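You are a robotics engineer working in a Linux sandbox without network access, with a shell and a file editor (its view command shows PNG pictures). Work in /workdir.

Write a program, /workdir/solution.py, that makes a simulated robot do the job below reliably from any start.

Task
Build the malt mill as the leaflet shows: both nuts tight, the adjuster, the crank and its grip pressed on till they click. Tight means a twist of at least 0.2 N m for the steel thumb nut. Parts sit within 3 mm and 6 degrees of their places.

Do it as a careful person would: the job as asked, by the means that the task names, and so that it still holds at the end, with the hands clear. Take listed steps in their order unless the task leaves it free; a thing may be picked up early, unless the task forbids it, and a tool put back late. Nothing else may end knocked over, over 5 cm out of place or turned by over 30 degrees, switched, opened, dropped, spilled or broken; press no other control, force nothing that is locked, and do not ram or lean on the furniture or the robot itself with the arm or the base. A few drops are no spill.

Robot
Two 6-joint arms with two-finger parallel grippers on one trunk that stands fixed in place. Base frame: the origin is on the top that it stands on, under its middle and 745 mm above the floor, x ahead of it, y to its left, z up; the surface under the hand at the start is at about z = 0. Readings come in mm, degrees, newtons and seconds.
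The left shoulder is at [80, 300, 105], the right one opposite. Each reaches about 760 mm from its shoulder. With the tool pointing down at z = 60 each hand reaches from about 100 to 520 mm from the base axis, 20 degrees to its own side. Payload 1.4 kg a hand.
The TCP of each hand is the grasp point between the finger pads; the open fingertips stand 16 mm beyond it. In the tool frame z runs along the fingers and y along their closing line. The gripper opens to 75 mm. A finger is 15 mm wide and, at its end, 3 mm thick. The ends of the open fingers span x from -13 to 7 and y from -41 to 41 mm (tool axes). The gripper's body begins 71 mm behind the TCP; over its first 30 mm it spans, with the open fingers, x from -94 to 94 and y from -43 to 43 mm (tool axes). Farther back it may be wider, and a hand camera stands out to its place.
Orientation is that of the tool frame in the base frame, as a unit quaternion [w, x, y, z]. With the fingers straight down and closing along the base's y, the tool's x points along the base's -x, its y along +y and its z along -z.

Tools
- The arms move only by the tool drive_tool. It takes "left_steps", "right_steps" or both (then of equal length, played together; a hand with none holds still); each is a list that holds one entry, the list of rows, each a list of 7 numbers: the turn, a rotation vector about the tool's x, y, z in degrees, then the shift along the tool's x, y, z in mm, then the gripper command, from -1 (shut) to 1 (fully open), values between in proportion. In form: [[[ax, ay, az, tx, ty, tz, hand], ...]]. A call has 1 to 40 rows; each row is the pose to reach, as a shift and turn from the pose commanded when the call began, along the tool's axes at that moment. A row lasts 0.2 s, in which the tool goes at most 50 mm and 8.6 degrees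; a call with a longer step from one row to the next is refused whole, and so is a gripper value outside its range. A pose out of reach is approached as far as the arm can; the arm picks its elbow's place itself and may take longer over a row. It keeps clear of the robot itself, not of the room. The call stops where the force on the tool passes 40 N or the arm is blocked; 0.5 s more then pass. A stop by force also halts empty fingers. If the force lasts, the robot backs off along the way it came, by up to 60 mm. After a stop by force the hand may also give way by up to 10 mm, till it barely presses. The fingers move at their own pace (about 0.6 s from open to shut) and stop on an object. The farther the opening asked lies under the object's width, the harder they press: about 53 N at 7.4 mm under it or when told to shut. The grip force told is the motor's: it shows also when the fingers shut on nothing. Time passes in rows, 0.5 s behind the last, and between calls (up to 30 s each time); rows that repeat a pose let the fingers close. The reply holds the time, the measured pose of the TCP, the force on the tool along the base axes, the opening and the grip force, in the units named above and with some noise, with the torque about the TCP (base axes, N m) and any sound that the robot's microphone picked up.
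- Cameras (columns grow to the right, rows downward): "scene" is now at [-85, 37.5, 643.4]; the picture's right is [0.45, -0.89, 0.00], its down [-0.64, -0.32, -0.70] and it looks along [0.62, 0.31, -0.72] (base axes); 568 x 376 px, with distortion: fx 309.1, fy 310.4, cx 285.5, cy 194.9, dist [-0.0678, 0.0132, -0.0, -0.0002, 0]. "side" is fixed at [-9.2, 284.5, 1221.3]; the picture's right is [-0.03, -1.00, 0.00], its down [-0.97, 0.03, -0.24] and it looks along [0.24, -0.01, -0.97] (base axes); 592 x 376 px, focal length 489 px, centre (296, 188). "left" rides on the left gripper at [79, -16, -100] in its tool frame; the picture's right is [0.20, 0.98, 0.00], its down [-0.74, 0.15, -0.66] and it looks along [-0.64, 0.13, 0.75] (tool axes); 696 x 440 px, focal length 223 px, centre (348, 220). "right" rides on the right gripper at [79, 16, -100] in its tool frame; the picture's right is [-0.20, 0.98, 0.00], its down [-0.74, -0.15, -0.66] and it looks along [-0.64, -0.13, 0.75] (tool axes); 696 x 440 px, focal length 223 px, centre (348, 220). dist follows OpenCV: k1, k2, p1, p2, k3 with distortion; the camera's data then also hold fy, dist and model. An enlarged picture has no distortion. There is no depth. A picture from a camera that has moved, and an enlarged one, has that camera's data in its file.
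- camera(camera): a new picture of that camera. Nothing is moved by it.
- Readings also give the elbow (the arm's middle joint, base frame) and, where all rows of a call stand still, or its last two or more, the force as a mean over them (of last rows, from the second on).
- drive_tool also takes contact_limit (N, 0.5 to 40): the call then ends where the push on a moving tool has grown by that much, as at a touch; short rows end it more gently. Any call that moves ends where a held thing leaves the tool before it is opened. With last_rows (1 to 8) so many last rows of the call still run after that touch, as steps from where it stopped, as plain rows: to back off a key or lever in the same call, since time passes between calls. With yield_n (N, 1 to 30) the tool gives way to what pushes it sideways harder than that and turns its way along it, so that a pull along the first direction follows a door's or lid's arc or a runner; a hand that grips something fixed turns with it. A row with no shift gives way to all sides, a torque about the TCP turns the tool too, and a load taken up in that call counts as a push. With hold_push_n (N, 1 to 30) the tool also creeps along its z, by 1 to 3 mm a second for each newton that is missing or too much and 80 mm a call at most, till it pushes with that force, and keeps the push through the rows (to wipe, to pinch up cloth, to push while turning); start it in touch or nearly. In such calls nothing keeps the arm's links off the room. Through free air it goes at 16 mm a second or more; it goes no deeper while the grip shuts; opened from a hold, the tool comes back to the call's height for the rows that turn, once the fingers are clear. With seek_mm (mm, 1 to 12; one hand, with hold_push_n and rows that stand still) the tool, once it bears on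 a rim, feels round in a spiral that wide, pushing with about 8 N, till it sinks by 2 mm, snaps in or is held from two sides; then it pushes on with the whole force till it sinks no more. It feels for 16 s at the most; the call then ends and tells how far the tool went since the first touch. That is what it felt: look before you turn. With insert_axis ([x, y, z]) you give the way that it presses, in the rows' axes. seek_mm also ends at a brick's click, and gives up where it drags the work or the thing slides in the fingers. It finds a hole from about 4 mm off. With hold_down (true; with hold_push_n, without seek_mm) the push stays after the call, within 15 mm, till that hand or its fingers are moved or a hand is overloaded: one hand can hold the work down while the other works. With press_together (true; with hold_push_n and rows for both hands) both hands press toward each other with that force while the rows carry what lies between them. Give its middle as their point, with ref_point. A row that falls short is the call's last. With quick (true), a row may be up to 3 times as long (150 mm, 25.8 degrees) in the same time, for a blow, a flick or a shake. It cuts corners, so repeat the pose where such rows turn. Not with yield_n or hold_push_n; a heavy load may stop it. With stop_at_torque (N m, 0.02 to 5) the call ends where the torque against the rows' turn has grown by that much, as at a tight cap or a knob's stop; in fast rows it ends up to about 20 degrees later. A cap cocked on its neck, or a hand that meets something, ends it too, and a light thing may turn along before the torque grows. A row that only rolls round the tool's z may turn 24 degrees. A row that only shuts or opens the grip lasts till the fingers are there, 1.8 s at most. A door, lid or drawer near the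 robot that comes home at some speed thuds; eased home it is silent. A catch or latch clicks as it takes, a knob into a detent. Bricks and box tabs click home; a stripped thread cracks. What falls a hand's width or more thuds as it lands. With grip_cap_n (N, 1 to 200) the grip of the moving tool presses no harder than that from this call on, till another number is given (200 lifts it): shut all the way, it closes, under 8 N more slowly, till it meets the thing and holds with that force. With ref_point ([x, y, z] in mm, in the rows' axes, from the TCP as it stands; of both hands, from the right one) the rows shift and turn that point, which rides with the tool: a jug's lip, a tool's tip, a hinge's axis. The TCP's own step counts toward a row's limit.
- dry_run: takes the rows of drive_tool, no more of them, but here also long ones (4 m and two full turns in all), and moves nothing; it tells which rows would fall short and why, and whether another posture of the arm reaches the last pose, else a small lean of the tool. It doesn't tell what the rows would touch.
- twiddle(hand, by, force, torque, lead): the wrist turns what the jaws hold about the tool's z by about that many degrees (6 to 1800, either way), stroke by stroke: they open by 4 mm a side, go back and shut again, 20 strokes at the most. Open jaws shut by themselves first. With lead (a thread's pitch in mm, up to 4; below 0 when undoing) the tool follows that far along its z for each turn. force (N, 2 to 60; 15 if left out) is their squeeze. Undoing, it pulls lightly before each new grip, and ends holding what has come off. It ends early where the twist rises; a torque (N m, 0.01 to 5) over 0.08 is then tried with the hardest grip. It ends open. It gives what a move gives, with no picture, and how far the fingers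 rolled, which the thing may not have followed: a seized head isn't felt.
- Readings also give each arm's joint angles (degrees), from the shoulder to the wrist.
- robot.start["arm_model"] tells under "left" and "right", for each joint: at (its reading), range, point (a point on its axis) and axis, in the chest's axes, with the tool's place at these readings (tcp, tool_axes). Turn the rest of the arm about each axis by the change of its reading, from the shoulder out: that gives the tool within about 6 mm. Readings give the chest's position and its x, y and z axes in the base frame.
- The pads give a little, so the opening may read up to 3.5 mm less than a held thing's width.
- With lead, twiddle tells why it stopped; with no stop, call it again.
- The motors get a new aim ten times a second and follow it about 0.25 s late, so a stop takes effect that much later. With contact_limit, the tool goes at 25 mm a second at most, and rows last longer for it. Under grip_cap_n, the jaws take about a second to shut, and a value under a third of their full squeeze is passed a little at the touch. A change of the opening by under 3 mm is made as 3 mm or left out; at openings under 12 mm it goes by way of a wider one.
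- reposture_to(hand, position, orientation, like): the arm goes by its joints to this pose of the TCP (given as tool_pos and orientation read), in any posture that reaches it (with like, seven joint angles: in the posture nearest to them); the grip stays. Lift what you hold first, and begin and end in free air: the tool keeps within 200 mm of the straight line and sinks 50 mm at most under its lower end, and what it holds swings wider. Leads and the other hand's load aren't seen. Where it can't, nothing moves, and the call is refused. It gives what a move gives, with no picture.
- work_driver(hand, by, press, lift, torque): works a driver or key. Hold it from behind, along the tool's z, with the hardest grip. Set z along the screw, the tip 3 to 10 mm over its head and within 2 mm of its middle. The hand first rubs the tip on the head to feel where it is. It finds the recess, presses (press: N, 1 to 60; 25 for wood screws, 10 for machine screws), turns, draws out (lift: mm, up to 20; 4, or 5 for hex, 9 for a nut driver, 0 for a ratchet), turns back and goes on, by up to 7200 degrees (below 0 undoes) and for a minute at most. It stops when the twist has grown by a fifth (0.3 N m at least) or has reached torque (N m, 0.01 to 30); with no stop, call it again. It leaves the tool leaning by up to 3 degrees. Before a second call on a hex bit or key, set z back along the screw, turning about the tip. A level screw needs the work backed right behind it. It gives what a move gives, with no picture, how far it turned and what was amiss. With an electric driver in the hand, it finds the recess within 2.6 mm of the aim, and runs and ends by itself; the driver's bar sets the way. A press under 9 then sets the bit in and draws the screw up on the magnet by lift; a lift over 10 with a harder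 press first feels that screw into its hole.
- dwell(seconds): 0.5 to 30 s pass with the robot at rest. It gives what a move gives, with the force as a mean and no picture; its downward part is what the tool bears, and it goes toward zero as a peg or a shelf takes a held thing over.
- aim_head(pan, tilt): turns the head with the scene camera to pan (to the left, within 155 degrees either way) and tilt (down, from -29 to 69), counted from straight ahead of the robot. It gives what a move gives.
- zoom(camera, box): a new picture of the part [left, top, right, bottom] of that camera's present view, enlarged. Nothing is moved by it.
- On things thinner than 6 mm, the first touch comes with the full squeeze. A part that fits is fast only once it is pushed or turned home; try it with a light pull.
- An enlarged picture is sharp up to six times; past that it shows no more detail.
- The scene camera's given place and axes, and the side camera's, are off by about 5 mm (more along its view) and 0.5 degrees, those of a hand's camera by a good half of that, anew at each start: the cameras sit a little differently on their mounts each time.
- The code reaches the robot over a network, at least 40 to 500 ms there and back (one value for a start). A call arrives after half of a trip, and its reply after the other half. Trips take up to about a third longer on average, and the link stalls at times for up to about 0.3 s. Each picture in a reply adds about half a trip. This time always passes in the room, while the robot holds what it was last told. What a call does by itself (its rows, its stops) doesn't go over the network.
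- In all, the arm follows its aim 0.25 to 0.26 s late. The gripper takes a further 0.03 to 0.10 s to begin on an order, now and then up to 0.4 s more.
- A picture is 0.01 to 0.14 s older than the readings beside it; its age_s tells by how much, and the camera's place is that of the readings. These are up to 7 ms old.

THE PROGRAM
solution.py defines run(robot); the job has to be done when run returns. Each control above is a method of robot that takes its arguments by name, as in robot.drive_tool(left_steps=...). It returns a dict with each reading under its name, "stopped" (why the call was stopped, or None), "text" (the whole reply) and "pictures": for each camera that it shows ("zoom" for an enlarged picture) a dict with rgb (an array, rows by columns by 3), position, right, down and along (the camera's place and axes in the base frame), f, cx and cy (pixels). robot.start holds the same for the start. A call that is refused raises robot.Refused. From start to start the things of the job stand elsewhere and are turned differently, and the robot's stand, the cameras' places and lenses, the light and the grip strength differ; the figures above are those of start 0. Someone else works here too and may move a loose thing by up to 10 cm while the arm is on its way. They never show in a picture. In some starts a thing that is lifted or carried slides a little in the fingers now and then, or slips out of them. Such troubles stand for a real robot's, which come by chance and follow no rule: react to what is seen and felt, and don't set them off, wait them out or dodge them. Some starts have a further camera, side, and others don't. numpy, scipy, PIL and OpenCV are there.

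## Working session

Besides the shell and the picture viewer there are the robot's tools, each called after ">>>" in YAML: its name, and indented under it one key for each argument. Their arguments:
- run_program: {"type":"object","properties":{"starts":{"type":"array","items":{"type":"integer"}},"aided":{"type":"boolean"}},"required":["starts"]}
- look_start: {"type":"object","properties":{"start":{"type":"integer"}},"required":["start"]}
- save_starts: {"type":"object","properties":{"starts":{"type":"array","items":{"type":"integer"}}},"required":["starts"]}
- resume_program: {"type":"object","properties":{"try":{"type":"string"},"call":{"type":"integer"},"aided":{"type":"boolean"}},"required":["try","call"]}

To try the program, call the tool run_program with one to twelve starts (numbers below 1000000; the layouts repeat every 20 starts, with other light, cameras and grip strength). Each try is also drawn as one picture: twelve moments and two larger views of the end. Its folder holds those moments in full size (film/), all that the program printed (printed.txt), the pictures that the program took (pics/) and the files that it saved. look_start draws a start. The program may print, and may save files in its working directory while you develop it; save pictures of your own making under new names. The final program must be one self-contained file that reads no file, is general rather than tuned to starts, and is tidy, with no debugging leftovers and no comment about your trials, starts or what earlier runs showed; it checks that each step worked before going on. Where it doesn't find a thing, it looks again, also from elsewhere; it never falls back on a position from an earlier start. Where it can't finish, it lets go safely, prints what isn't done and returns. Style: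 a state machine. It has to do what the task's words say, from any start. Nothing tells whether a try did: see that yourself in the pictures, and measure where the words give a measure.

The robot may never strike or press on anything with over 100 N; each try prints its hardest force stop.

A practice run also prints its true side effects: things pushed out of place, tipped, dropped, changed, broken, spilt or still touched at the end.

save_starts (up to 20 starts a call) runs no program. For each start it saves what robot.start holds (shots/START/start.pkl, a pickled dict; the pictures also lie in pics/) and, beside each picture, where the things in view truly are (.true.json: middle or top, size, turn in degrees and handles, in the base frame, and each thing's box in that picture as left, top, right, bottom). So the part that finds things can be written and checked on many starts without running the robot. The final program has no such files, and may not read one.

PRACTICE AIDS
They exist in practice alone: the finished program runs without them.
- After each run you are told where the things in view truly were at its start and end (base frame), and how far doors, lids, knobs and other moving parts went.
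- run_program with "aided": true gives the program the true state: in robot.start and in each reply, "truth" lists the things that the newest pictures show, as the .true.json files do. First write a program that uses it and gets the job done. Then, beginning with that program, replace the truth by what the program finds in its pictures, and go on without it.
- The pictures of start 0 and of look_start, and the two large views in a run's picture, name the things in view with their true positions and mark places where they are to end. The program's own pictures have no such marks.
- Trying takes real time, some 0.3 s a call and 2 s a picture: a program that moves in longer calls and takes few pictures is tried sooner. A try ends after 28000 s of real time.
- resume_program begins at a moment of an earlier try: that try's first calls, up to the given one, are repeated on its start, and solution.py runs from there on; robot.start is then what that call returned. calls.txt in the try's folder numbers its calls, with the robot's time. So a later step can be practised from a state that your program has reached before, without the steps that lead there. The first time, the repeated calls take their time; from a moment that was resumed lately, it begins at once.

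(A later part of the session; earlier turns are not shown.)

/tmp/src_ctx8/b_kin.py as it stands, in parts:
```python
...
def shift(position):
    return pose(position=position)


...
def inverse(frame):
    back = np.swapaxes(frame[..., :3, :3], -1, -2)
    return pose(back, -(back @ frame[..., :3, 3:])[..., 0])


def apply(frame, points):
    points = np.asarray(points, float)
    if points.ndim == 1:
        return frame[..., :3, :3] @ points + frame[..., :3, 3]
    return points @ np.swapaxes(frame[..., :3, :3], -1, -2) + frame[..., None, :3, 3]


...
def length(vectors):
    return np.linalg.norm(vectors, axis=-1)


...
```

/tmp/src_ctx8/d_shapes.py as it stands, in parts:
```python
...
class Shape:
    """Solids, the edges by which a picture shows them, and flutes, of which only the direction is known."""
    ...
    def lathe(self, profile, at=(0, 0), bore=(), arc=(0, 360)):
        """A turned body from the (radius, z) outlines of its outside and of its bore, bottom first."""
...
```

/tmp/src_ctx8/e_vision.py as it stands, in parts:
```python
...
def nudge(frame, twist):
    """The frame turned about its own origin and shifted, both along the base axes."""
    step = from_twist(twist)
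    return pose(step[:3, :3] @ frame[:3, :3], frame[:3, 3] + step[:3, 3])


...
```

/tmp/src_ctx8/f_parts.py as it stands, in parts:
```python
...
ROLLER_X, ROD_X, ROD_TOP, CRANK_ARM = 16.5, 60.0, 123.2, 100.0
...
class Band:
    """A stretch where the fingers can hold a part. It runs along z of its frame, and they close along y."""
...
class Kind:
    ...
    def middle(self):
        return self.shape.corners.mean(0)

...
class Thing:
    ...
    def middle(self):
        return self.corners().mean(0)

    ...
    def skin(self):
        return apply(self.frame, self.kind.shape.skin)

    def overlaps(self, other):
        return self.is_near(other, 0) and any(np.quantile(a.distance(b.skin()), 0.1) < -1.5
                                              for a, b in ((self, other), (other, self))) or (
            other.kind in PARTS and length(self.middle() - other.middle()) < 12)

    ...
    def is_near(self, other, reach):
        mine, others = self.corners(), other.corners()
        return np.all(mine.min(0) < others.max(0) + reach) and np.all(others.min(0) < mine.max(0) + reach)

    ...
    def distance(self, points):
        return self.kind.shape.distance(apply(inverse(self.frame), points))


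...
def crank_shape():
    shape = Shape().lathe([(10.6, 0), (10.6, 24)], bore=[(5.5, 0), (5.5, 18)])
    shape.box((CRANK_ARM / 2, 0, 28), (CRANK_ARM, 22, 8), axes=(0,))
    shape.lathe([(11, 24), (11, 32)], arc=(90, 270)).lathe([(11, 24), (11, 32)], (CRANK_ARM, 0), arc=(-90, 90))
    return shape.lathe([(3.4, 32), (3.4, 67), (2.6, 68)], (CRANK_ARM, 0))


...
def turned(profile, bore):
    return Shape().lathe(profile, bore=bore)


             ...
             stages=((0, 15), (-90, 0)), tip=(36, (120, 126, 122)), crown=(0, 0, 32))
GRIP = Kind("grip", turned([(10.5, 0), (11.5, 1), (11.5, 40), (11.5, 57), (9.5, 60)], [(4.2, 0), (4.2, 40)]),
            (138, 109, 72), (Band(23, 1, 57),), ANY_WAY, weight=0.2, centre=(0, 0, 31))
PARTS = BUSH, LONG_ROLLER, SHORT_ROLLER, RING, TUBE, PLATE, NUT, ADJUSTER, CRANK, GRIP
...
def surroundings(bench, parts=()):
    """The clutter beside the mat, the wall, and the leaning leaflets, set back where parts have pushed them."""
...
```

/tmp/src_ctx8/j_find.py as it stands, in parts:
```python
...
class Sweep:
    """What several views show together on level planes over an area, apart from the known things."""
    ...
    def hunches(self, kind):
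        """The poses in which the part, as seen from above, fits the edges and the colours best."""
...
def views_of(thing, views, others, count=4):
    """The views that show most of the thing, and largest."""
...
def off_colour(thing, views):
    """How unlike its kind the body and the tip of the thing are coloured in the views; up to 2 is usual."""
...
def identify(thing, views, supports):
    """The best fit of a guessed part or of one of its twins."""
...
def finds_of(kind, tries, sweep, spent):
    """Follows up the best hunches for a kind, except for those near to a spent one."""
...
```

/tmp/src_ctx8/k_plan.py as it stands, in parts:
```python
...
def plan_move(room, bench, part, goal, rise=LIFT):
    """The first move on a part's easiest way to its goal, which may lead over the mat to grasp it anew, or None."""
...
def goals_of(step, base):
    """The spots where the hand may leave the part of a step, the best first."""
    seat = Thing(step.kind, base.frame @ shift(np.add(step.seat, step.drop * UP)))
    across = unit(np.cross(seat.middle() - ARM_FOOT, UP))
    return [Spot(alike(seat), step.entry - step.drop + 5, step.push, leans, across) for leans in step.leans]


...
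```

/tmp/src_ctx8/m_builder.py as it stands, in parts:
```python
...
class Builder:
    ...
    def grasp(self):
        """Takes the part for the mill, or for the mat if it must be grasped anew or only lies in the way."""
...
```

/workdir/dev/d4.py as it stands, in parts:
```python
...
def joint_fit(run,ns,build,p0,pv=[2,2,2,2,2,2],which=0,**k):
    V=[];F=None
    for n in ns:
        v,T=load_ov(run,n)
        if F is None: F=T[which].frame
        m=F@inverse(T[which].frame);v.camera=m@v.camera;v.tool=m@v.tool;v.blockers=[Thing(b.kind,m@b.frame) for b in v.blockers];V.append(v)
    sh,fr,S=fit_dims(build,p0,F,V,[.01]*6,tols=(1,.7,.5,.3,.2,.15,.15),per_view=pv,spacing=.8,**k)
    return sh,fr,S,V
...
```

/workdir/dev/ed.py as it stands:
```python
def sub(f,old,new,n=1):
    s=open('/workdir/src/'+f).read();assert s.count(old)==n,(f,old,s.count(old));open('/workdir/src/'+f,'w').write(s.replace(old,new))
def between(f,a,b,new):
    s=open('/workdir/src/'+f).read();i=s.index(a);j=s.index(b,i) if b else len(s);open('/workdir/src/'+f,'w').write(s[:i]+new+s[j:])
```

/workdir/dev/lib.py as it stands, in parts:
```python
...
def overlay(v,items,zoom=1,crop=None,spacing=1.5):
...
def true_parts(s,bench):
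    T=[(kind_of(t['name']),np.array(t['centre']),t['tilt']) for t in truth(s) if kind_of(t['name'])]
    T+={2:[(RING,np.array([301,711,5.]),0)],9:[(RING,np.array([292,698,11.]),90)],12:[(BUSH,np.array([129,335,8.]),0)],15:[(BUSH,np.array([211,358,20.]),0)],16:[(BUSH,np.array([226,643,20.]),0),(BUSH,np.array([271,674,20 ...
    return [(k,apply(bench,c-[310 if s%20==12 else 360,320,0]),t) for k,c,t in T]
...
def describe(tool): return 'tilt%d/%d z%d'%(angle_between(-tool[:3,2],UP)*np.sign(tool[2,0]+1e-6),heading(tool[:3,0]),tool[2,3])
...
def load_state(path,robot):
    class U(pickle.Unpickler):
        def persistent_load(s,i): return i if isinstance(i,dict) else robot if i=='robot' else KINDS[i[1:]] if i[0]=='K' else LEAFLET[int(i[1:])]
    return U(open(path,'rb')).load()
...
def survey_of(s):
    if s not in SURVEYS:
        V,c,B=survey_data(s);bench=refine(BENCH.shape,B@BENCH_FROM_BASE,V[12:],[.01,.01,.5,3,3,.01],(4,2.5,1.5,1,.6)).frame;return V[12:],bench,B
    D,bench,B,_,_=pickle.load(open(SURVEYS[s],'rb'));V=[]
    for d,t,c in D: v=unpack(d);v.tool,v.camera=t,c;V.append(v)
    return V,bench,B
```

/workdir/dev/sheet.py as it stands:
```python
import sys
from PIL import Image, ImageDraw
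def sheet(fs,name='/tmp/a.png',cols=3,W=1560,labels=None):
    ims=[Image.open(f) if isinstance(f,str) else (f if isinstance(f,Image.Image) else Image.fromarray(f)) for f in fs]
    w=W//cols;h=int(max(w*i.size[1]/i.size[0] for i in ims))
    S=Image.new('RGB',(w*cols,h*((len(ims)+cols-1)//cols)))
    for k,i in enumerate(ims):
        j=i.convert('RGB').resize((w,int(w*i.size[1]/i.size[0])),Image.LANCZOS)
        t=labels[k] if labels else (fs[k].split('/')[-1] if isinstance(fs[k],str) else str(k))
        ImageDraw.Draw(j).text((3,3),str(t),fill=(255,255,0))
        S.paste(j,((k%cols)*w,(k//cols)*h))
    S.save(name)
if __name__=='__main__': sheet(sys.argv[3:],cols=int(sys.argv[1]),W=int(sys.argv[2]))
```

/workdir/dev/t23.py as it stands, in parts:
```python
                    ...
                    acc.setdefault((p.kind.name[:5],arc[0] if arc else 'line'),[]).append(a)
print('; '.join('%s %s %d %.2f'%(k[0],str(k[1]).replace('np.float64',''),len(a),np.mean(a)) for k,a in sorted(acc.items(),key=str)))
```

```bash
cd /workdir; grep -v '^go\|^press\|^STATE\|^sight\|^held\|^offset\|^mill\|^miss \|^shut\|^lifted\|^gauge\|^near' runs/030_start305/log.txt | sed 's/np.float64//g' | cut -c1-420 | awk 'NR<=3 || /ring|TROUBLE|missing/' | head -40
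```

```text
cal [1. 1. 0.4 0.5 0.7 0.7 0.5 0.5 0.6 0.4 0.4 0.8] [ 0.  0.1 -0.4 -1.  0.5 0.1] @27
found [('ring', (1.31), [408.0, 660.0, 16.0]), ('nut', (1.15), [403.0, 140.0, 21.0]), ('nut', (1.13), [326.0, 27.0, 20.0]), ('bush', (1.11), [233.0, 441.0, 20.0]), ('bush', (1.1), [332.0, 467.0, 20.0]), ('bush', (1.1), [326.0, 669.0, 20.0]), ('bush', (1.1), [390.0, 484.0, 20.0]), ('tube', (0.97), [475.0, 151.0, 59.0]), ('adjuster', (0.96), [426.0, 12.0, 20.0]), ('tube', (0.94), [475.0, 81.0, 60.0]), ('end plate', (0.
study tube tube 1.01 [-0.3 -0.6 -3.  0.7 -0.9 -0.3] #1 #2 @69
found [('ring', (0.82), [550.0, 430.0, 12.0])] @101
missing [] @101
TROUBLE 3 GRASP Trouble('the short roller is not to be seen between the fingers')  @266
TROUBLE 3 RECOVER Trouble('stopped in row 5 (left hand): the held thing left the tool; the commanded pose is now the measured one')  @267
missing [] @292
TROUBLE 3 PUT_DOWN Trouble('the short roller is not to be seen between the fingers')  @319
TROUBLE 3 RECOVER Trouble('stopped in row 30 (left hand): the held thing left the tool; the commanded pose is now the measured one')  @321
missing [] @353
study ring ring 1.10 [-0.8 0.6 22.3 -1.2 0.1 0.2] #112 #113 @400
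PLAN 4 ring 21.12 23 33 tilt-29/-124 z29 tilt-29/150 z145 True (0, 0) @400
DONE 4 ring 0.15 944.90 @434
study ring ring 0.45 [ -2.4 -43.6  0.3 -12.9 -9.  -5. ] #127 #128 @439
TROUBLE 5 INSPECT Trouble('the ring is gone from its place')  @439
found [('ring', (0.7), [555.0, 298.0, 9.0])] @456
study ring ring 0.42 [-2.2 -1.8 -5.6 -3.2 -8.1 0.9] #131 #132 @461
found [('ring', (0.7), [552.0, 273.0, 6.0])] @461
study ring ring 0.35 [ -1.7 21.3 173.3 -1.8  0.4  6.9] #133 #134 @466
found [('ring', (0.81), [543.0, 247.0, 12.0])] @466
missing [] @466
study ring ring 0.56 [ -5.3 18.7 178. -20.4 -24.5 -2. ] #135 #136 @471
TROUBLE 5 GRASP Trouble('no way to grasp the ring')  @471
study ring ring 0.50 [ 16.6 -8.4  3.  -3.9 -16.1  5. ] #146 #147 @508
TROUBLE 5 INSPECT Trouble('the ring is gone from its place')  @508
found [('ring', (0.69), [552.0, 298.0, 13.0])] @527
study ring ring 0.35 [-73.1  0.2 163. -22.9 15.  -7. ] #150 #151 @532
found [('ring', (0.65), [549.0, 71.0, 7.0])] @532
study ring ring 0.54 [ 3.3 -10.7  0.7  0.8 11.  0.6] #152 #153 @537
found [('ring', (0.57), [552.0, 266.0, 9.0])] @537
study ring ring 0.26 [-10.2 -3.1  2. -13.2  9.3  7.5] #154 #155 @542
missing ['ring'] @542
found [('ring', (0.98), [564.0, 54.0, 9.0])] @579
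missing [] @579
study ring ring 0.65 [ -21.5  4.4 -164.7  2.2  1.8  6.4] #156 #157 @586
TROUBLE 5 GRASP Trouble('no way to grasp the ring')  @586
study ring ring 0.52 [ 8.8  5.6 146.1 -5.6 -14.5 -2.8] #160 #161 @597
TROUBLE 5 INSPECT Trouble('the ring is gone from its place')  @597
found [('ring', (0.88), [551.0, -78.0, 13.0])] @614
```

```bash
cd /workdir; python dev/sheet.py 2 1200 runs/030_start305/ov/12{7,8}.jpg; cat dev/t13.py
```

```text
from lib import *
for s in map(int,sys.argv[1:]):
    V,bench,B=survey_of(s);base=Thing(BASE,B);T=true_parts(s,bench);t0=time.time()
    fixed=[base,Thing(BENCH,bench)];wanted=[st.kind for st in LEAFLET];o=[];spent=[];loose=[];allf=[]
    for n,pat in enumerate((3,6,12)):
      if wanted:
        P=find_parts(wanted,Sweep(V,bench[:3,3]-[330,490,0],bench[:3,3]+[250,530,0],fixed+surroundings(bench,loose)+loose,(0,12,26)),spent,pat);o.append('|| %.0fs'%(time.time()-t0))
        for f in P:
            p=f.thing;d,t=min((length(p.middle()-c),t) for k,c,t in T if k is p.kind);tl=angle_between(p.frame[:3,2],UP)
            bad=d>7 or (abs(tl-t)>12 and not p.kind.reversible);allf.append((p.kind.name,p.frame,f.score,bad))
            if bad or f.score<.7 or n: o.append('%s %.2f'%(p.kind.name[:5],f.score)+(' BAD(%.0f %.0f/%.0f %s)'%(d,tl,t,apply(inverse(bench),p.middle()).round().astype(int).tolist()) if bad else ''))
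            if bad: spent.append(p)
            else: loose.append(p);wanted.remove(p.kind)
    pickle.dump(allf,open('/tmp/finds%d.pkl'%s,'wb'))
    print(s,', '.join(o),'MISSING %s'%[k.name for k in wanted] if wanted else '',flush=True)
```

View /tmp/a.png

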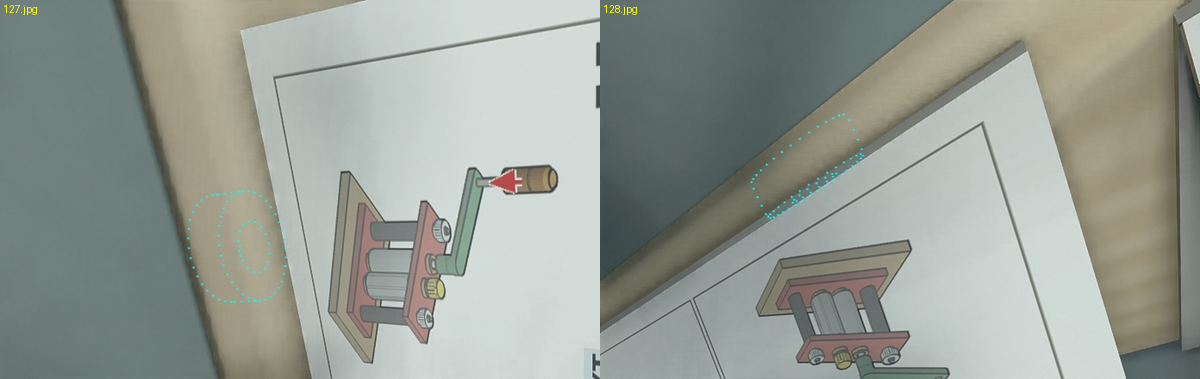

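```bash
cd /workdir/dev; cat > t25.py <<'E'
from lib import *
V,bench,B=survey_of(305);T=true_parts(305,bench)
for k,c,t in T: print(k.name,c.round(),t)
c=min((c for k,c,t in T if k is RING),key=lambda c:length(c-[263,545,17]))
th=Thing(RING,shift(c-[0,0,4.25]));fixed=[Thing(BASE,B),Thing(BENCH,bench)];known=fixed+surroundings(bench)
vs=views_of(th,V,known)
for i,v in enumerate(vs): cv2.imwrite('/tmp/i%d.png'%i,overlay(v,[th],zoom=4,crop=4,spacing=3)[...,::-1])
print(len(vs),identify(th,vs,known).score,off_colour(th,vs))
sw=Sweep(V,bench[:3,3]-[330,490,0],bench[:3,3]+[250,530,0],known,(0,12,26))
H=sw.hunches(RING)
print([(i,round(float(h.score),2),h.thing.middle().round().tolist()) for i,h in enumerate(H) if length(h.thing.middle()-c)<15 or i<8])
for f in finds_of(RING,7,sw,[]): print(f.score,f.thing.middle())
E
rm -f /tmp/i?.png; python t25.py; python sheet.py 4 1400 /tmp/i?.png; grep -m1 found ../runs/030_start305/log.txt | sed 's/np.float64//g' | cut -c400-
```

```text
bush [327. 668.  20.] 0
bush [332. 466.  20.] 0
bush [233. 441.  20.] 0
bush [390. 483.  20.] 0
long roller [473. 469.  28.] 90
short roller [543. 638.  16.] 90
ring [408. 659.  17.] 0
tube [475. 151.  59.] 0
ring [267. 546.  17.] 0
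tube [475.  81.  59.] 0
end plate [464. 321.  27.] 0
nut [403. 140.  20.] 0
nut [326.  28.  20.] 0
adjuster [426.  12.  20.] 0
crank [266.  73.  23.] 90
grip [447. 194.  23.] 90
2 1.306808830259749 (np.float64(1.000532441540624), 0.0)
[(0, 0.83, [266.0, 547.0, 16.0]), (1, 0.82, [408.0, 659.0, 16.0]), (2, 0.75, [326.0, 669.0, 30.0]), (3, 0.7, [408.0, 659.0, 23.0]), (4, 0.69, [268.0, 547.0, 11.0]), (5, 0.65, [328.0, 671.0, 23.0]), (6, 0.64, [402.0, 139.0, 30.0]), (7, 0.6, [404.0, 139.0, 23.0])]
1.3067374468470505 [266.91 546.74  14.32]
1.3088227381407387 [407.82 660.04  16.07]
1.3074982341229515 [407.77 660.01  16.05]
1.30390021051954 [266.91 546.73  14.32]
0.7015711718137212 [327.56 670.62  19.62]
0.7255823514840067 [327.56 670.61  19.62]
0.4132935435746423 [403.07 139.54  23.87]
]), ('end plate', (0.85), [465.0, 321.0, 28.0]), ('long roller', (0.82), [473.0, 469.0, 27.0]), ('short roller', (0.79), [543.0, 637.0, 16.0]), ('crank', (0.78), [266.0, 72.0, 22.0]), ('grip', (0.66), [444.0, 193.0, 24.0])] @64
```

View /tmp/a.png

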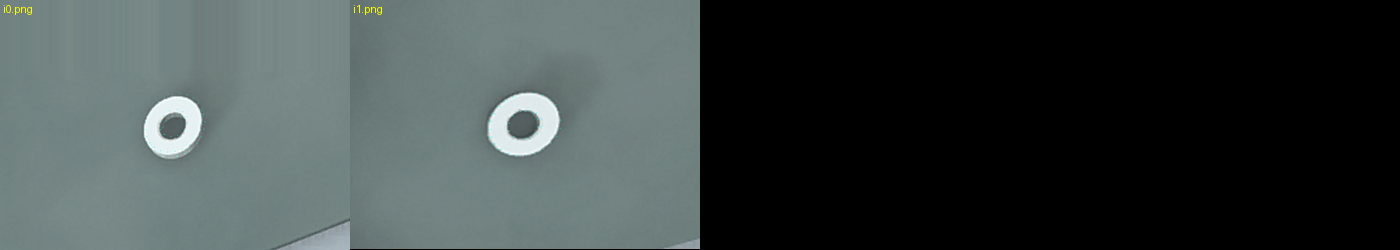

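```bash
cd /workdir; python - <<'E'
import glob,re,collections
D=collections.defaultdict(list)
for f in sorted(glob.glob('runs/030_*/log.txt')+glob.glob('runs/026_*/log.txt')):
    for l in open(f):
        m=re.match(r'study (long roller|short roller|end plate|\w+) (long roller|short roller|end plate|\w+) ([-\d.]+) .*#(\d+) #',l)
        if m: D[m[2]].append((float(m[3]),f[5:8]+f[14:17],m[4]))
for k,v in D.items():
    v.sort();print(k,len(v),'med',v[len(v)//2][0],' '.join('%.2f(%s#%s)'%x for x in v if x[0]<(.88 if k in('bush','ring','nut','adjuster') else .62) and not(k=='ring' and x[1]=='030305'))[:600])
E
grep -n -B12 -A6 'TROUBLE' runs/030_start307/log.txt | grep -v '^[0-9]*-go\|STATE' | cut -c1-160 | head -40
```

```text
end plate 30 med 1.13 
long roller 38 med 0.79 0.24(026100#9) 0.27(026113#1) 0.52(026100#86)
grip 77 med 0.47 -0.43(030304#454) -0.29(030304#452) -0.19(026113#404) -0.15(030304#434) -0.07(030304#412) -0.07(030304#442) 0.04(030304#448) 0.08(030304#436) 0.09(030304#416) 0.09(030304#420) 0.11(030304#460) 0.13(030304#426) 0.13(030304#450) 0.14(030304#410) 0.15(030304#428) 0.16(030304#418) 0.17(030304#422) 0.19(026113#398) 0.19(026113#408) 0.20(026100#250) 0.21(030304#462) 0.22(030304#446) 0.22(030304#456) 0.22(030304#458) 0.23(030304#438) 0.24(026100#88) 0.25(026113#412) 0.25(030304#440) 0.28(030304#414) 0.29(026113#418) 0.31(030304#430) 0.31(030304#432) 0.34(026113#410) 0.36(026113#406) 0.37(026113#402) 
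short roller 36 med 0.82 -0.06(026100#11) 0.22(026113#5)
bush 66 med 0.99 -1.16(026100#68) -0.19(030307#157) 0.14(030308#15) 0.20(026100#64) 0.25(030308#17) 0.36(026100#66) 0.42(026100#76) 0.47(030312#197) 0.66(026103#178) 0.67(030306#13) 0.70(030308#187) 0.77(030306#181) 0.82(030306#188) 0.82(030308#180) 0.85(026109#186) 0.86(026103#193) 0.87(030302#172)
tube 45 med 0.99 0.15(026103#134) 0.15(026103#142) 0.17(026103#136) 0.25(026103#138) 0.30(026103#130) 0.45(026103#126)
ring 48 med 0.96 0.63(026113#118) 0.86(026113#103)
crank 43 med 0.83 -0.66(030308#347) -0.51(030308#343) -0.46(030308#391) 0.28(030308#395) 0.33(030308#368) 0.55(026109#306) 0.60(030301#7)
nut 20 med 0.97 0.79(026113#219) 0.81(026103#252)
adjuster 9 med 1.01 0.80(026103#293)
308-press 4.00 [-1.  0.1 0.3] [ 1.1 -0.2 4.7] 0 @509
309-press 8.00 [-1. -0.  0.1] [ 0.2 -0.7 10.5] 0 @510
311-mill 0.37 [-0.2 -0.3 0.3 0.7 0.2 0.6] #149 #150 @517
312-gauge end plate 0.70 [ 0.2 0.3 0.1 -0.2 0.2 0. ] [1. 0.] #151 @517
313-DONE 8 end plate 0.00 872.00 @517
315-study bush bush 1.05 [-0.3 -0.6 6.  0.1 -0.4 1.3] #152 #153 @522
317-PLAN 9 bush 17.72 22 32 tilt-29/-101 z38 tilt-29/-173 z163 True (0, 0) @522
318-sight bush 0.09 0.15 [ 0. -0.  0.  0.2 -0.3 -0.3] #154 @524
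319:TROUBLE 9 GRASP Trouble('the bush is not where it was')  @524
322-search [5.1 5.1 5.1 5.1] #155 @528
323-mill 0.51 [-0.1 0.  0.  0.2 -0.2 0.3] #156 @530
325-study bush bush -0.19 [-70.4 11.6 18.5  0.3  9.3  7. ] #157 #158 @535
326:TROUBLE 9 INSPECT Trouble('the bush is gone from its place')  @535
329-search [5.7 5.7 5.7 5.7] #159 @539
330-mill 0.50 [-0.1 -0.1 -0.  0.2 0.3 0.7] #160 @541
332-found [('bush', np.float64(0.98), [226.0, 311.0, 20.0])] @552
--
711-held 0.43/0.48/0.49 [ 0.4 1.2 -0.7 -0.3 -0.2 -0.4] 21.10 #357 #358 @1229
712-offset 0.32 [-0.2 -0.  0.2 -0.8 -1.1 0.4] #359 #360 @1229
713-sway 0.55 [10.8 1.5 -0. ] #361 @1229
714-held 0.46/0.45/0.40 [-0.1 -1.3 0.1 -0.  0.  0.3] 21.10 #362 #363 @1232
715-offset 0.22 [-0. -0. -0.1 -0.3 0.6 0.1] #364 #365 @1232
716-sway 0.44 [16.2 0.5 -0. ] #366 @1232
718-offset 0.00 [ 0. 0. 0. 0. 0. -0.] #367 #368 @1239
719-gauge grip 0.38 [ 0.8 -2.4 13. -18.8 -0.  0.7] [1.3 0. ] #369 @1239
721-sight grip 0.35 0.35 [-1.  0. -4.2 1.8 0.4 -0.5] #370 @1241
722-sight grip 0.38 0.38 [-0.5 0.1 2.2 4.5 0.9 -0.5] #371 @1244
723:TROUBLE 15 PRESS Trouble('the grip is not where it was')  @1244
726-search [4.1 4.1 4.1 4.1] #372 @1248
727-mill 0.47 [-0.2 0.  0.  1.4 -0.2 0.3] #373 @1250
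729-offset 0.36 [-0.1 0.1 0.1 0.7 0.5 -0.6] #374 #375 @1253
```

```bash
cd /workdir; python dev/sheet.py 3 1500 runs/030_start301/ov/{319,321,336}.jpg runs/030_start306/ov/{332,334,339}.jpg; grep -h 'PLAN 15' runs/030_*/log.txt runs/026_*/log.txt
```

```text
PLAN 15 grip 15.40 23 33 tilt-25/123 z19 tilt59/-17 z244 True (0, 0) @1061
PLAN 15 grip 16.22 23 33 tilt-30/74 z22 tilt59/-17 z219 True (0, 0) @1067
PLAN 15 grip 18.21 23 33 tilt11/-90 z32 tilt-79/-125 z228 True (0, 0) @1171
PLAN 15 grip 17.11 23 33 tilt20/-30 z32 tilt-69/174 z217 True (0, 0) @1209
PLAN 15 grip 16.15 23 33 tilt-6/174 z28 tilt-90/-5 z206 True (0, 0) @1099
PLAN 15 grip 16.11 23 33 tilt-40/-123 z26 tilt70/-17 z230 True (0, 0) @1176
PLAN 15 grip 14.28 23 33 tilt-26/-129 z29 tilt70/-18 z237 True (0, 0) @1191
PLAN 15 grip 14.80 23 33 tilt-28/78 z28 tilt69/-17 z224 True (0, 0) @1102
PLAN 15 grip 17.36 23 33 tilt-21/133 z22 tilt69/-17 z224 True (0, 0) @1162
PLAN 15 grip 15.07 23 33 tilt-41/138 z26 tilt50/-18 z212 True @1473
PLAN 15 grip 14.11 23 33 tilt-41/165 z28 tilt49/-17 z219 True @1407
PLAN 15 grip 14.27 23 33 tilt-34/75 z27 tilt59/-18 z218 True @1413
PLAN 15 grip 20.02 23 33 tilt-33/-173 z53 tilt69/-18 z218 True @1496
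```

View /tmp/a.png

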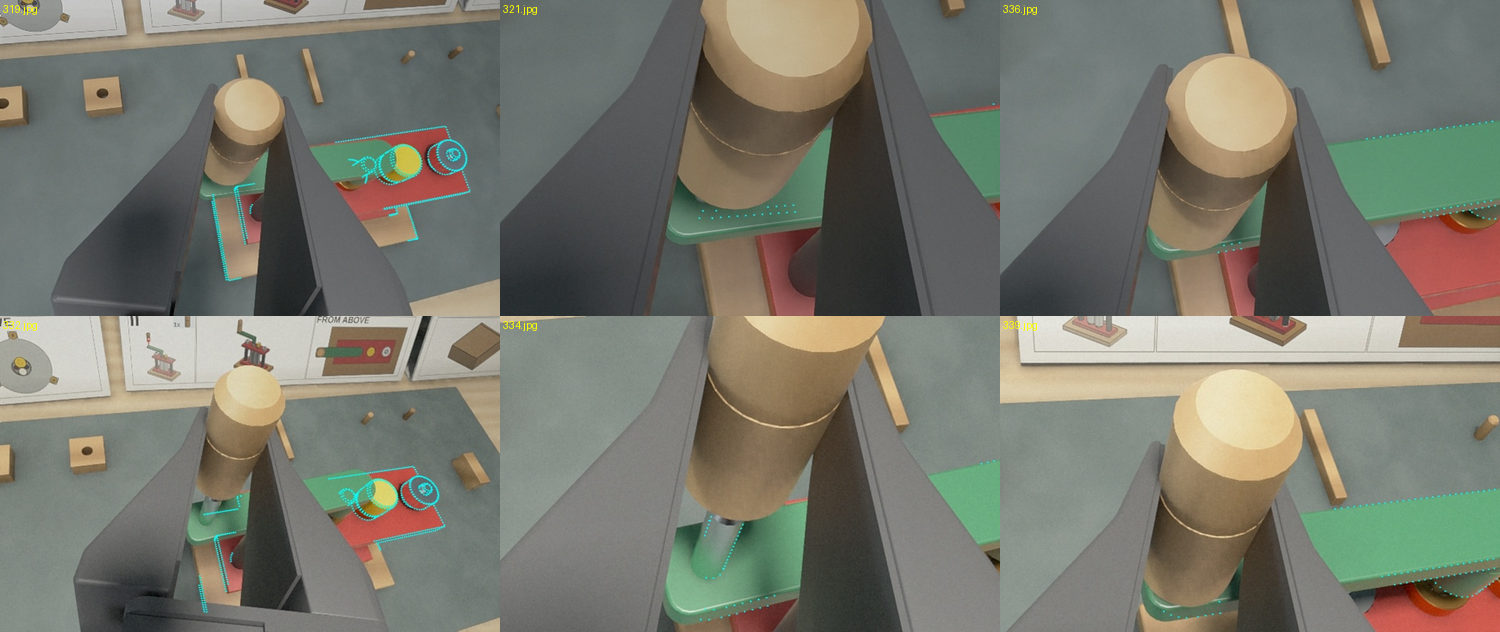

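```bash
cd /workdir; python dev/sheet.py 3 1500 runs/030_start301/ov/{293,294,309}.jpg runs/030_start306/ov/{319,342,324}.jpg; cat dev/d4.py
```

```text
from lib import *
from dims import fit_dims
def joint_fit(run,ns,build,p0,pv=[2,2,2,2,2,2],which=0,**k):
    V=[];F=None
    for n in ns:
        v,T=load_ov(run,n)
        if F is None: F=T[which].frame
        m=F@inverse(T[which].frame);v.camera=m@v.camera;v.tool=m@v.tool;v.blockers=[Thing(b.kind,m@b.frame) for b in v.blockers];V.append(v)
    sh,fr,S=fit_dims(build,p0,F,V,[.01]*6,tols=(1,.7,.5,.3,.2,.15,.15),per_view=pv,spacing=.8,**k)
    return sh,fr,S,V
if __name__=='__main__':
    def b(r,H,f,bo,c,cb): return Shape().lathe([(r-cb,0),(r,cb),(r,H-f),(11,H-f),(11,H)],bore=[(bo,0),(bo,H-c),(bo+c,H)])
    sh,fr,S,V=joint_fit('013_start4',(4,5,6,7,8,11,15,16,17,18,19,20),b,dict(r=8,H=16.3,f=7,bo=5.2,c=1,cb=1));print(S)
    sheet([overlay(v,[(sh,nudge(fr,s))],2,1.2,.8) for v,s in list(zip(V,S))[2:8:1]],cols=3,W=1500)
```

View /tmp/a.png

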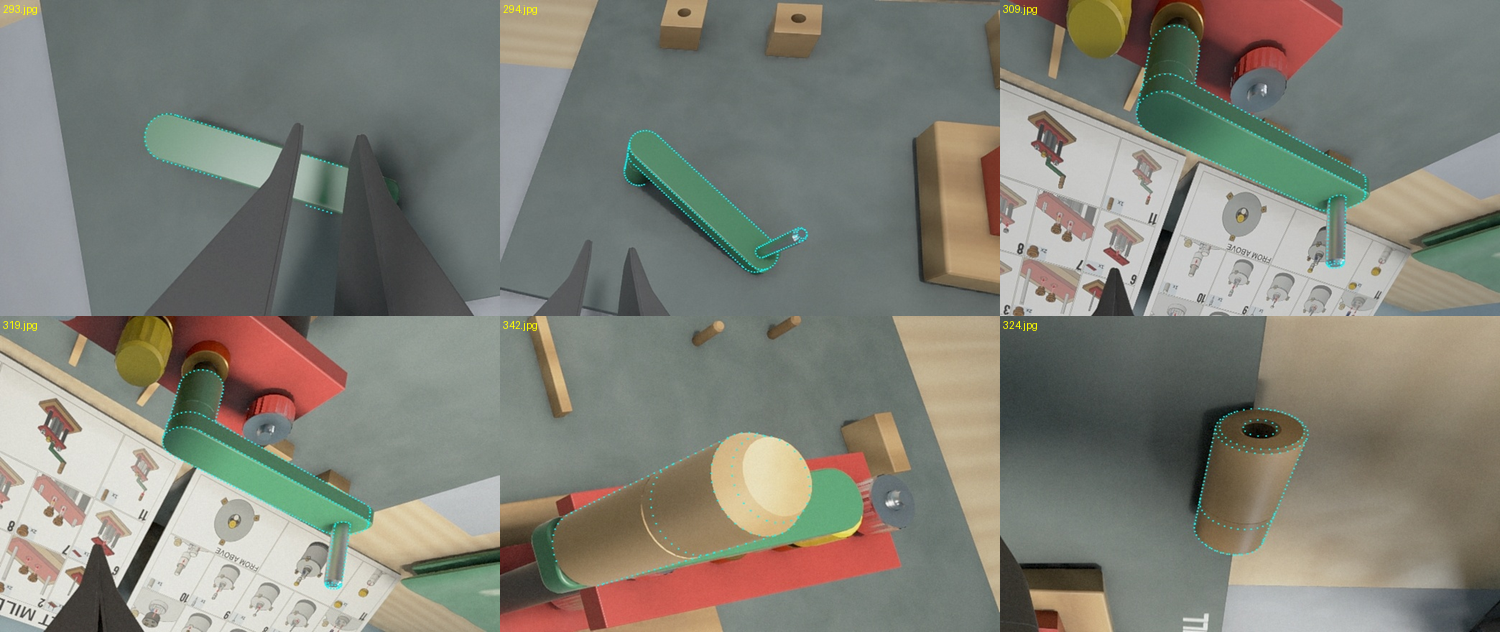

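```bash
cd /workdir/dev; cat > d6.py <<'E'
from d4 import *
def g(r,c0,gz,h1,r1,H,bo): return Shape().lathe([(r-c0,0),(r,c0),(r,gz),(r,h1),(r1,H)],bore=[(bo,0),(bo,37)])
for run,ns in (('030_start306',(323,324,325,326,327,328,329,331,336,342)),('030_start301',(310,311,312,313,315,316,318,323))):
    sh,fr,S,V=joint_fit(run,ns,g,dict(r=11.5,c0=.8,gz=37.5,h1=56.5,r1=8.5,H=60,bo=4.2))
    if run[-1]=='6': ims=[overlay(v,[(sh,nudge(fr,s))],2,1.2,.8) for v,s in list(zip(V,S))[1::3]]
def c(L,rc,W,T,D,pr,ph,hr):
    s=Shape().lathe([(hr, 0), (hr, 24)], bore=[(5.5, 0), (5.5, 18)])
    s.box((L/2, 0, 24+T/2), (L, W, T), axes=())
    s.lines+=[np.array([[0,y,z],[L-rc,y,z]]) for y in(-W/2,W/2) for z in(24,24+T)]+[np.array([[L,-W/2+rc,z],[L,W/2-rc,z]]) for z in(24,24+T)]
    s.lathe([(W/2, 24), (W/2, 24+T)], arc=(90, 270))
    return s.lathe([(pr, 24+T), (pr, ph-1), (pr-.8, ph)], (D, 0))
for run,ns in (('030_start306',(293,294,300,301,305,306,308,319,322)),('030_start301',(278,279,285,286,294,298,299,301,309))):
    sh,fr,S,V=joint_fit(run,ns,c,dict(L=111,rc=3,W=22,T=8,D=100,pr=3.4,ph=68,hr=10.6))
ims+=[overlay(v,[(sh,nudge(fr,s))],2,1.2,.8) for v,s in list(zip(V,S))[-5::2]]
sheet(ims,cols=3,W=1500)
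E
python d6.py; cat dims.py | head -30
```

```text
r=11.56(0.04) c0=1.04(0.03) gz=36.74(0.15) h1=56.05(0.21) r1=8.52(0.03) H=60.61(0.23) bo=5.31(0.06) | pos [195.51 126.06  23.78] z [ 0.08  1.   -0.02] yaw -7.3 sup 0.80 10 shift rms [0.2  0.23 0.47]
r=11.61(0.05) c0=1.33(0.21) gz=37.19(0.23) h1=56.55(0.27) r1=8.57(0.04) H=61.13(0.28) bo=4.20(3.00) | pos [ 433.64 -115.34   10.85] z [-0.54  0.84  0.08] yaw -166.4 sup 0.83 8 shift rms [0.22 0.36 0.55]
L=109.70(0.17) rc=3.00(3.00) W=21.41(0.04) T=7.94(0.02) D=98.96(0.15) pr=3.88(0.01) ph=66.62(0.08) hr=10.30(0.02) | pos [363.46 134.36  13.96] z [-0.01  0.    1.  ] yaw -89.5 sup 0.73 9 shift rms [1.11 0.88 0.73]
L=109.75(0.14) rc=3.00(3.00) W=21.48(0.04) T=8.10(0.02) D=99.54(0.13) pr=3.42(0.02) ph=66.96(0.06) hr=10.27(0.02) | pos [364.87 175.23  23.6 ] z [ 0.88 -0.48  0.01] yaw -118.4 sup 0.73 9 shift rms [0.76 0.65 1.72]
from lib import *
def cal_of(run):
    z,m,P=pickle.load(open(run+'/cal2.pkl','rb'));return Calibration(z,m)
def fit_dims(build,p0,frame,views,spread,tols=(2,1.5,1,.7,.5,.3,.3),psd=3,per_view=None,spacing=1.5):
    names=list(p0);x=np.array([p0[n] for n in names],float);x0=x.copy();f0=frame;n=len(x);nv=len(views)
    shifts=np.zeros((nv,6))
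    for tol in tols:
        sh=build(**dict(zip(names,x)));N=n+6+6*nv;ev=[]
        for i,v in enumerate(views):
            fr=nudge(frame,shifts[i]);eye=apply(inverse(fr),v.camera[:3,3]);P,W=sh.edges(eye,spacing)
            ok=~sh.hides(P,eye);Pw=apply(fr,P);ok&=v.shows(Pw)
            px=v.project(Pw);al=v.project(Pw+.1*W@fr[:3,:3].T)-px;sc=v.mm_per_pixel(fr[:3,3]);ok&=length(al)>.025/sc
            if ok.sum()<8: continue
            nr=(unit(al)@[[0,1],[-1,0]])[ok];J=np.zeros((ok.sum(),N));S=pixel_slopes(v,Pw[ok],nr,fr[:3,3]);J[:,n:n+6]=S;J[:,n+6+6*i:n+12+6*i]=S
            for k in range(n):
                for h in(1e-4,-1e-4):
                    y=x.copy();y[k]+=h;P2=build(**dict(zip(names,y))).edges(eye,spacing)[0]
                    if len(P2)==len(P): J[:,k]=((v.project(apply(fr,P2[ok]))-px[ok])*nr).sum(1)/h;break
            w=max(tol/sc,.7);ev.append((J,w,sc,*v.steps(px[ok],nr,int(max(2.5*w,5)))))
        pv=per_view if per_view is not None else [.06]*3+[.5]*3
        K=1/np.r_[np.full(n,psd),spread,np.tile(pv,nv)]**2;away=np.r_[x-x0,offset_from(frame,f0),shifts.ravel()];d=np.zeros(N)
        for it in range(6):
            H=np.diag(K);g=-K*away;sup=[]
            for J,w,sc,wh,cl in ev:
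                m=cl*np.exp(-.5*((wh-(J@d)[:,None])/w)**2);r=np.arange(len(m));b=m.argmax(1);W=J.T*m[r,b]/max(.4*w,.15/sc)**2/3
                H+=W@J;g+=W@wh[r,b];sup.append(m[r,b].mean())
            d=np.linalg.solve(H,g)
        x+=d[:n];frame=nudge(frame,d[n:n+6]);shifts+=d[n+6:].reshape(-1,6)
    sd=np.sqrt(np.diag(np.linalg.inv(H)))[:n]
    print(' '.join(f'{a}={b:.2f}({c:.2f})' for a,b,c in zip(names,x,sd)),'| pos',frame[:3,3],'z',frame[:3,2],'yaw %.1f'%heading(frame[:3,0]),'sup %.2f'%np.mean(sup),len(ev),'shift rms',shifts.std(0)[3:])
```

View /tmp/a.png

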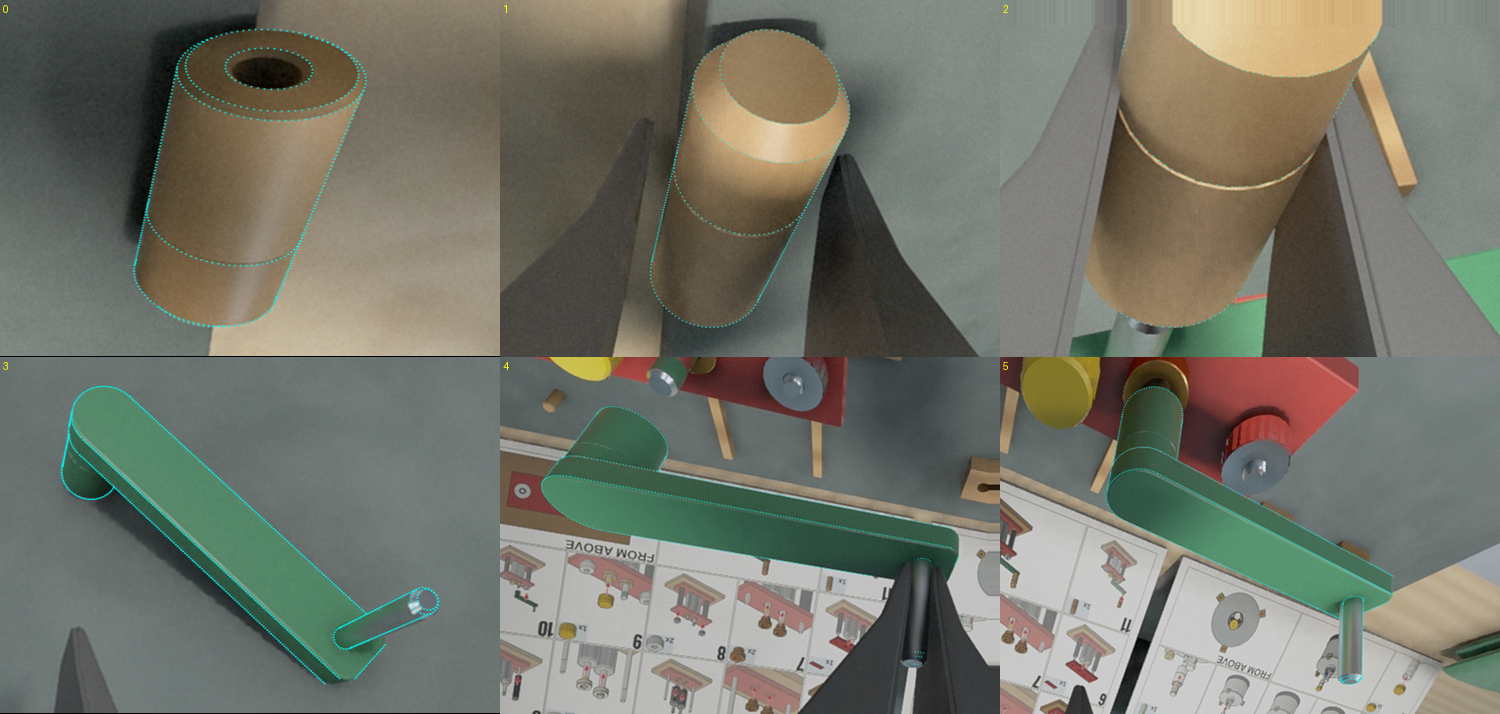

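```bash
cd /workdir; awk '/DONE 2 /{f=1} /DONE 3 /{f=0} f' runs/030_start305/log.txt | grep -v '^go\|^press\|^STATE\|^sight\|^offset\|^mill\|^miss \|^search\|^near' | sed 's/np.float64//g' | cut -c1-140
```

```text
DONE 2 long roller 0.08 553.70 @246
study short roller short roller 0.84 [ 0.2 -4.  0.1 1.2 0.1 -0.1] #68 #69 @251
PLAN 3 short roller 40.06 10 20 tilt66/-98 z20 tilt-80/-149 z163 True (0, 0) @251
shut 9.20 57.00 [-0.1 -0.4 0.2] @263
lifted [ 0.1 -4.3 3.8] [-1.  1.1 -3.4] @265
held 0.13/0.22/0.22 [-0.1 -1.3 0.4 0.5 0.9 3.2] 10.40 #73 @266
TROUBLE 3 GRASP Trouble('the short roller is not to be seen between the fingers')  @266
ROBOT drive_tool stopped in row 5 (left hand): the held thing left the tool; the commanded pose is now the measured one @267
TROUBLE 3 RECOVER Trouble('stopped in row 5 (left hand): the held thing left the tool; the commanded pose is now the measured one')  @267
found [('short roller', (0.85), [539.0, 626.0, 15.0])] @287
study short roller short roller 0.85 [ 0.1 2.  0.  0.3 -0.4 0.2] #76 #77 @292
missing [] @292
study short roller short roller 0.80 [ -0.4 -12.  -0.2 -0.6  1.1  0.8] #78 #79 @299
PLAN 3 short roller 64.89 10 20 tilt-36/-77 z23 tilt-30/-29 z37 False (0, 0) @299
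shut 9.20 56.80 [ 0.4 0. -0.3] @310
lifted [ 0.5 -1.3 -8.3] [-3.8 -2.7 -3.8] @312
held 0.18/0.32/0.32 [ 0.6 -4.5 1.3 11.1 1.4 8.5] 9.40 #83 @313
replanned [ 0.8 -4.5 1.5 7.5 -1.3 0.8] 3.73 @313
held 0.10/0.58/0.41 [ -1. -31.7 -1.5  5.2 -1.8 62.3] 9.40 #84 @319
TROUBLE 3 PUT_DOWN Trouble('the short roller is not to be seen between the fingers')  @319
ROBOT drive_tool stopped in row 30 (left hand): the held thing left the tool; the commanded pose is now the measured one @321
TROUBLE 3 RECOVER Trouble('stopped in row 30 (left hand): the held thing left the tool; the commanded pose is now the measured one')  @321
gauge short roller 0.13 [-0.5 0.1 -0.  1.5 -0.6 -0.5] [1.9 8.2] #89 @331
gauge short roller 0.18 [-0.1 -0.5 -0.  0.9 -2.6 2.4] [1.9 8.2] #92 @334
gauge short roller 0.12 [ 0.9 -0.7 0.  1.9 -0.  2.3] [3.5 8.2] #95 @337
found [('short roller', (0.81), [293.0, 469.0, 26.0])] @348
study short roller short roller 0.83 [-2.6 -0.7 0.2 0.6 -0.5 1.2] #96 #97 @353
missing [] @353
study short roller short roller 0.85 [-3.1 -1.7 -0.1 0.  0.9 -0.2] #98 #99 @358
PLAN 3 short roller 29.92 10 20 tilt13/-155 z36 tilt-79/150 z138 True (0, 0) @358
shut 9.40 56.80 [ 0.2 -0.3 -0. ] @366
lifted [-0. -0.8 -3.1] [-0.3 0.3 -4.8] @368
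held 0.38/0.39/0.35 [-0. -4.1 0.1 -1.9 0.  8.5] 9.40 #103 @369
held 0.46/0.47/0.48 [ 0. -0.1 -0.2 -0.2 -0. -0.2] 9.40 #104 @371
held 0.51/0.51/0.51 [-0.  0.  0.1 -0. -0. -0. ] 9.40 #105 #106 @374
gauge short roller 0.65 [-0.2 -0.2 -0.  0.5 -1. -0.2] [0.9 4.8] #111 @395
```

```bash
cd /workdir; python dev/sheet.py 3 1500 runs/030_start305/ov/0{68,72,73,82,83,84}.jpg
```

```text
(no output)
```

View /tmp/a.png

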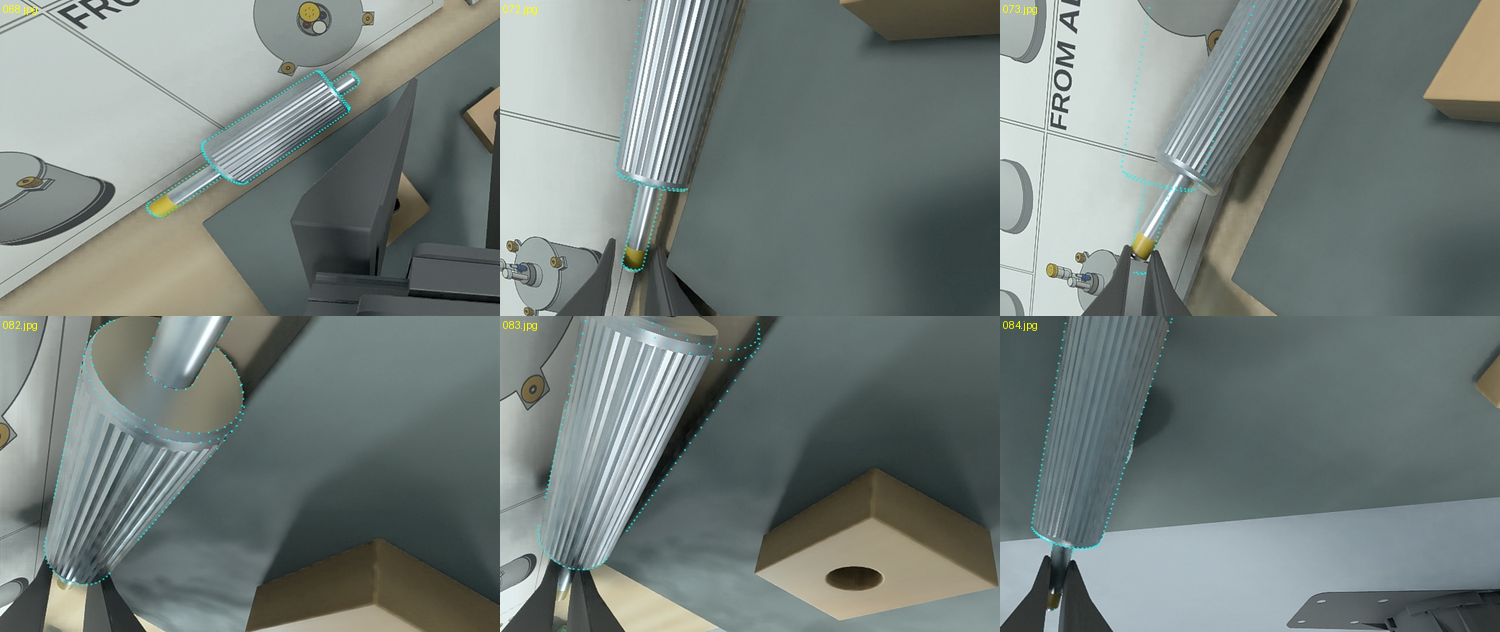

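```bash
cd /workdir/dev; python - <<'E'
from ed import *
sub('f_parts.py','''    shape = Shape().lathe([(10.6, 0), (10.6, 24)], bore=[(5.5, 0), (5.5, 18)])
    shape.box((CRANK_ARM / 2, 0, 28), (CRANK_ARM, 22, 8), axes=(0,))
    shape.lathe([(11, 24), (11, 32)], arc=(90, 270)).lathe([(11, 24), (11, 32)], (CRANK_ARM, 0), arc=(-90, 90))
    return shape.lathe([(3.4, 32), (3.4, 67), (2.6, 68)], (CRANK_ARM, 0))''','''    end = CRANK_ARM + 10.6
    shape = Shape().lathe([(10.4, 0), (10.4, 24)], bore=[(5.5, 0), (5.5, 18)])
    shape.box((end / 2, 0, 28), (end, 21.6, 8), axes=(0,)).lathe([(10.8, 24), (10.8, 32)], arc=(90, 270))
    shape.lines += [np.array([(end, -8, z), (end, 8, z)]) for z in (24, 32)]
    return shape.lathe([(3.4, 32), (3.4, 66.6), (2.6, 67.6)], (CRANK_ARM, 0))''')
sub('f_parts.py','''turned([(10.5, 0), (11.5, 1), (11.5, 40), (11.5, 57), (9.5, 60)], [(4.2, 0), (4.2, 40)]),
            (138, 109, 72), (Band(23, 1, 57),)''','''turned([(10.5, 0), (11.5, 1), (11.5, 36.4), (11.5, 55.6), (8.5, 60)], [(4.3, 0), (4.3, 36)]),
            (138, 109, 72), (Band(23, 1, 55.6),)''')
sub('f_parts.py','''        return self.is_near(other, 0) and any(np.quantile(a.distance(b.skin()), 0.1) < -1.5
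                                              for a, b in ((self, other), (other, self))) or (
            other.kind in PARTS and length(self.middle() - other.middle()) < 12)''','''        """Whether it takes the room of a part, or lies deeper in a fixture than a poorly seen height explains."""
        if not self.is_near(other, 0):
            return False
        depth = -min(np.quantile(a.distance(b.skin()), 0.1) for a, b in ((self, other), (other, self)))
        return depth > 4.5 or other.kind in PARTS and (depth > 1.5 or length(self.middle() - other.middle()) < 12)''')
E
cat > q8.py <<'E'
from lib import *
import lib
run='/workdir/runs/030_start305/states/'
print(sorted(int(f[:-4]) for f in os.listdir(run) if 240<int(f[:-4])<400))
for n in (251,299,358):
    b=load_state(run+'%d.pkl'%n,None);room=b.room;part=b.now.part
    bench=b.bench.frame
    print(n,b.state,apply(inverse(bench),part.middle()),part.frame[:3,2],min(t.distance(part.skin()).min() for t in room.things if t.is_block))
    for back in (0,2,4,6):
        things=list(room.things)
        room.things=[replace(t,frame=shift(back*bench[:3,0])@t.frame) if t.is_block and abs(t.frame[0,2])>.3 else t for t in things]
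        p=plan_move(room,b.bench,part,goals_of(b.step,b.mill.base)[0])
        print('  ',back,p and (round(p.cost,1),p.grasp.width,round(p.grasp.flaw,1),p.opening,describe(p.source@p.grasp.frame),apply(p.grasp.frame,PAD_POINTS[1]).round(),p.spot.push))
        room.things=things
        if n==358: break
E
python q8.py
```

```text
[243, 246, 251, 266, 267, 270, 274, 292, 299, 313, 319, 321, 324, 328, 337, 353, 358, 369, 386, 392, 395]
251 State.GRASP [180.04 315.26  16.22] [-0.02  1.   -0.  ] 0.20053006559464848
   0 (np.float64(40.1), 10, np.float64(16.0), 20, 'tilt66/-98 z20', array([  0.,   0., 130.]), 8.0)
   2 (np.float64(40.1), 10, np.float64(16.0), 20, 'tilt66/-98 z20', array([  0.,   0., 130.]), 8.0)
   4 (np.float64(40.1), 10, np.float64(16.0), 20, 'tilt66/-98 z20', array([  0.,   0., 130.]), 8.0)
   6 (np.float64(40.1), 10, np.float64(16.0), 20, 'tilt66/-98 z20', array([  0.,   0., 130.]), 8.0)
299 State.GRASP [175.39 304.6   16.34] [ 0.    1.   -0.01] 0.01999926855415879
   0 (np.float64(64.9), 10, np.float64(7.5), 20, 'tilt-36/-77 z23', array([  0.,   0., 109.]), 0.0)
   2 (np.float64(64.9), 10, np.float64(7.5), 20, 'tilt-36/-77 z23', array([  0.,   0., 109.]), 0.0)
   4 (np.float64(64.9), 10, np.float64(7.5), 20, 'tilt-36/-77 z23', array([  0.,   0., 109.]), 0.0)
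   6 (np.float64(64.9), 10, np.float64(7.5), 20, 'tilt-36/-77 z23', array([  0.,   0., 109.]), 0.0)
358 State.GRASP [-70.51 147.98  26.93] [ 0.9   0.44 -0.  ] 194.76171172284398
   0 (np.float64(29.9), 10, np.float64(6.3), 20, 'tilt13/-155 z36', array([  0.,   0., 104.]), 8.0)
```

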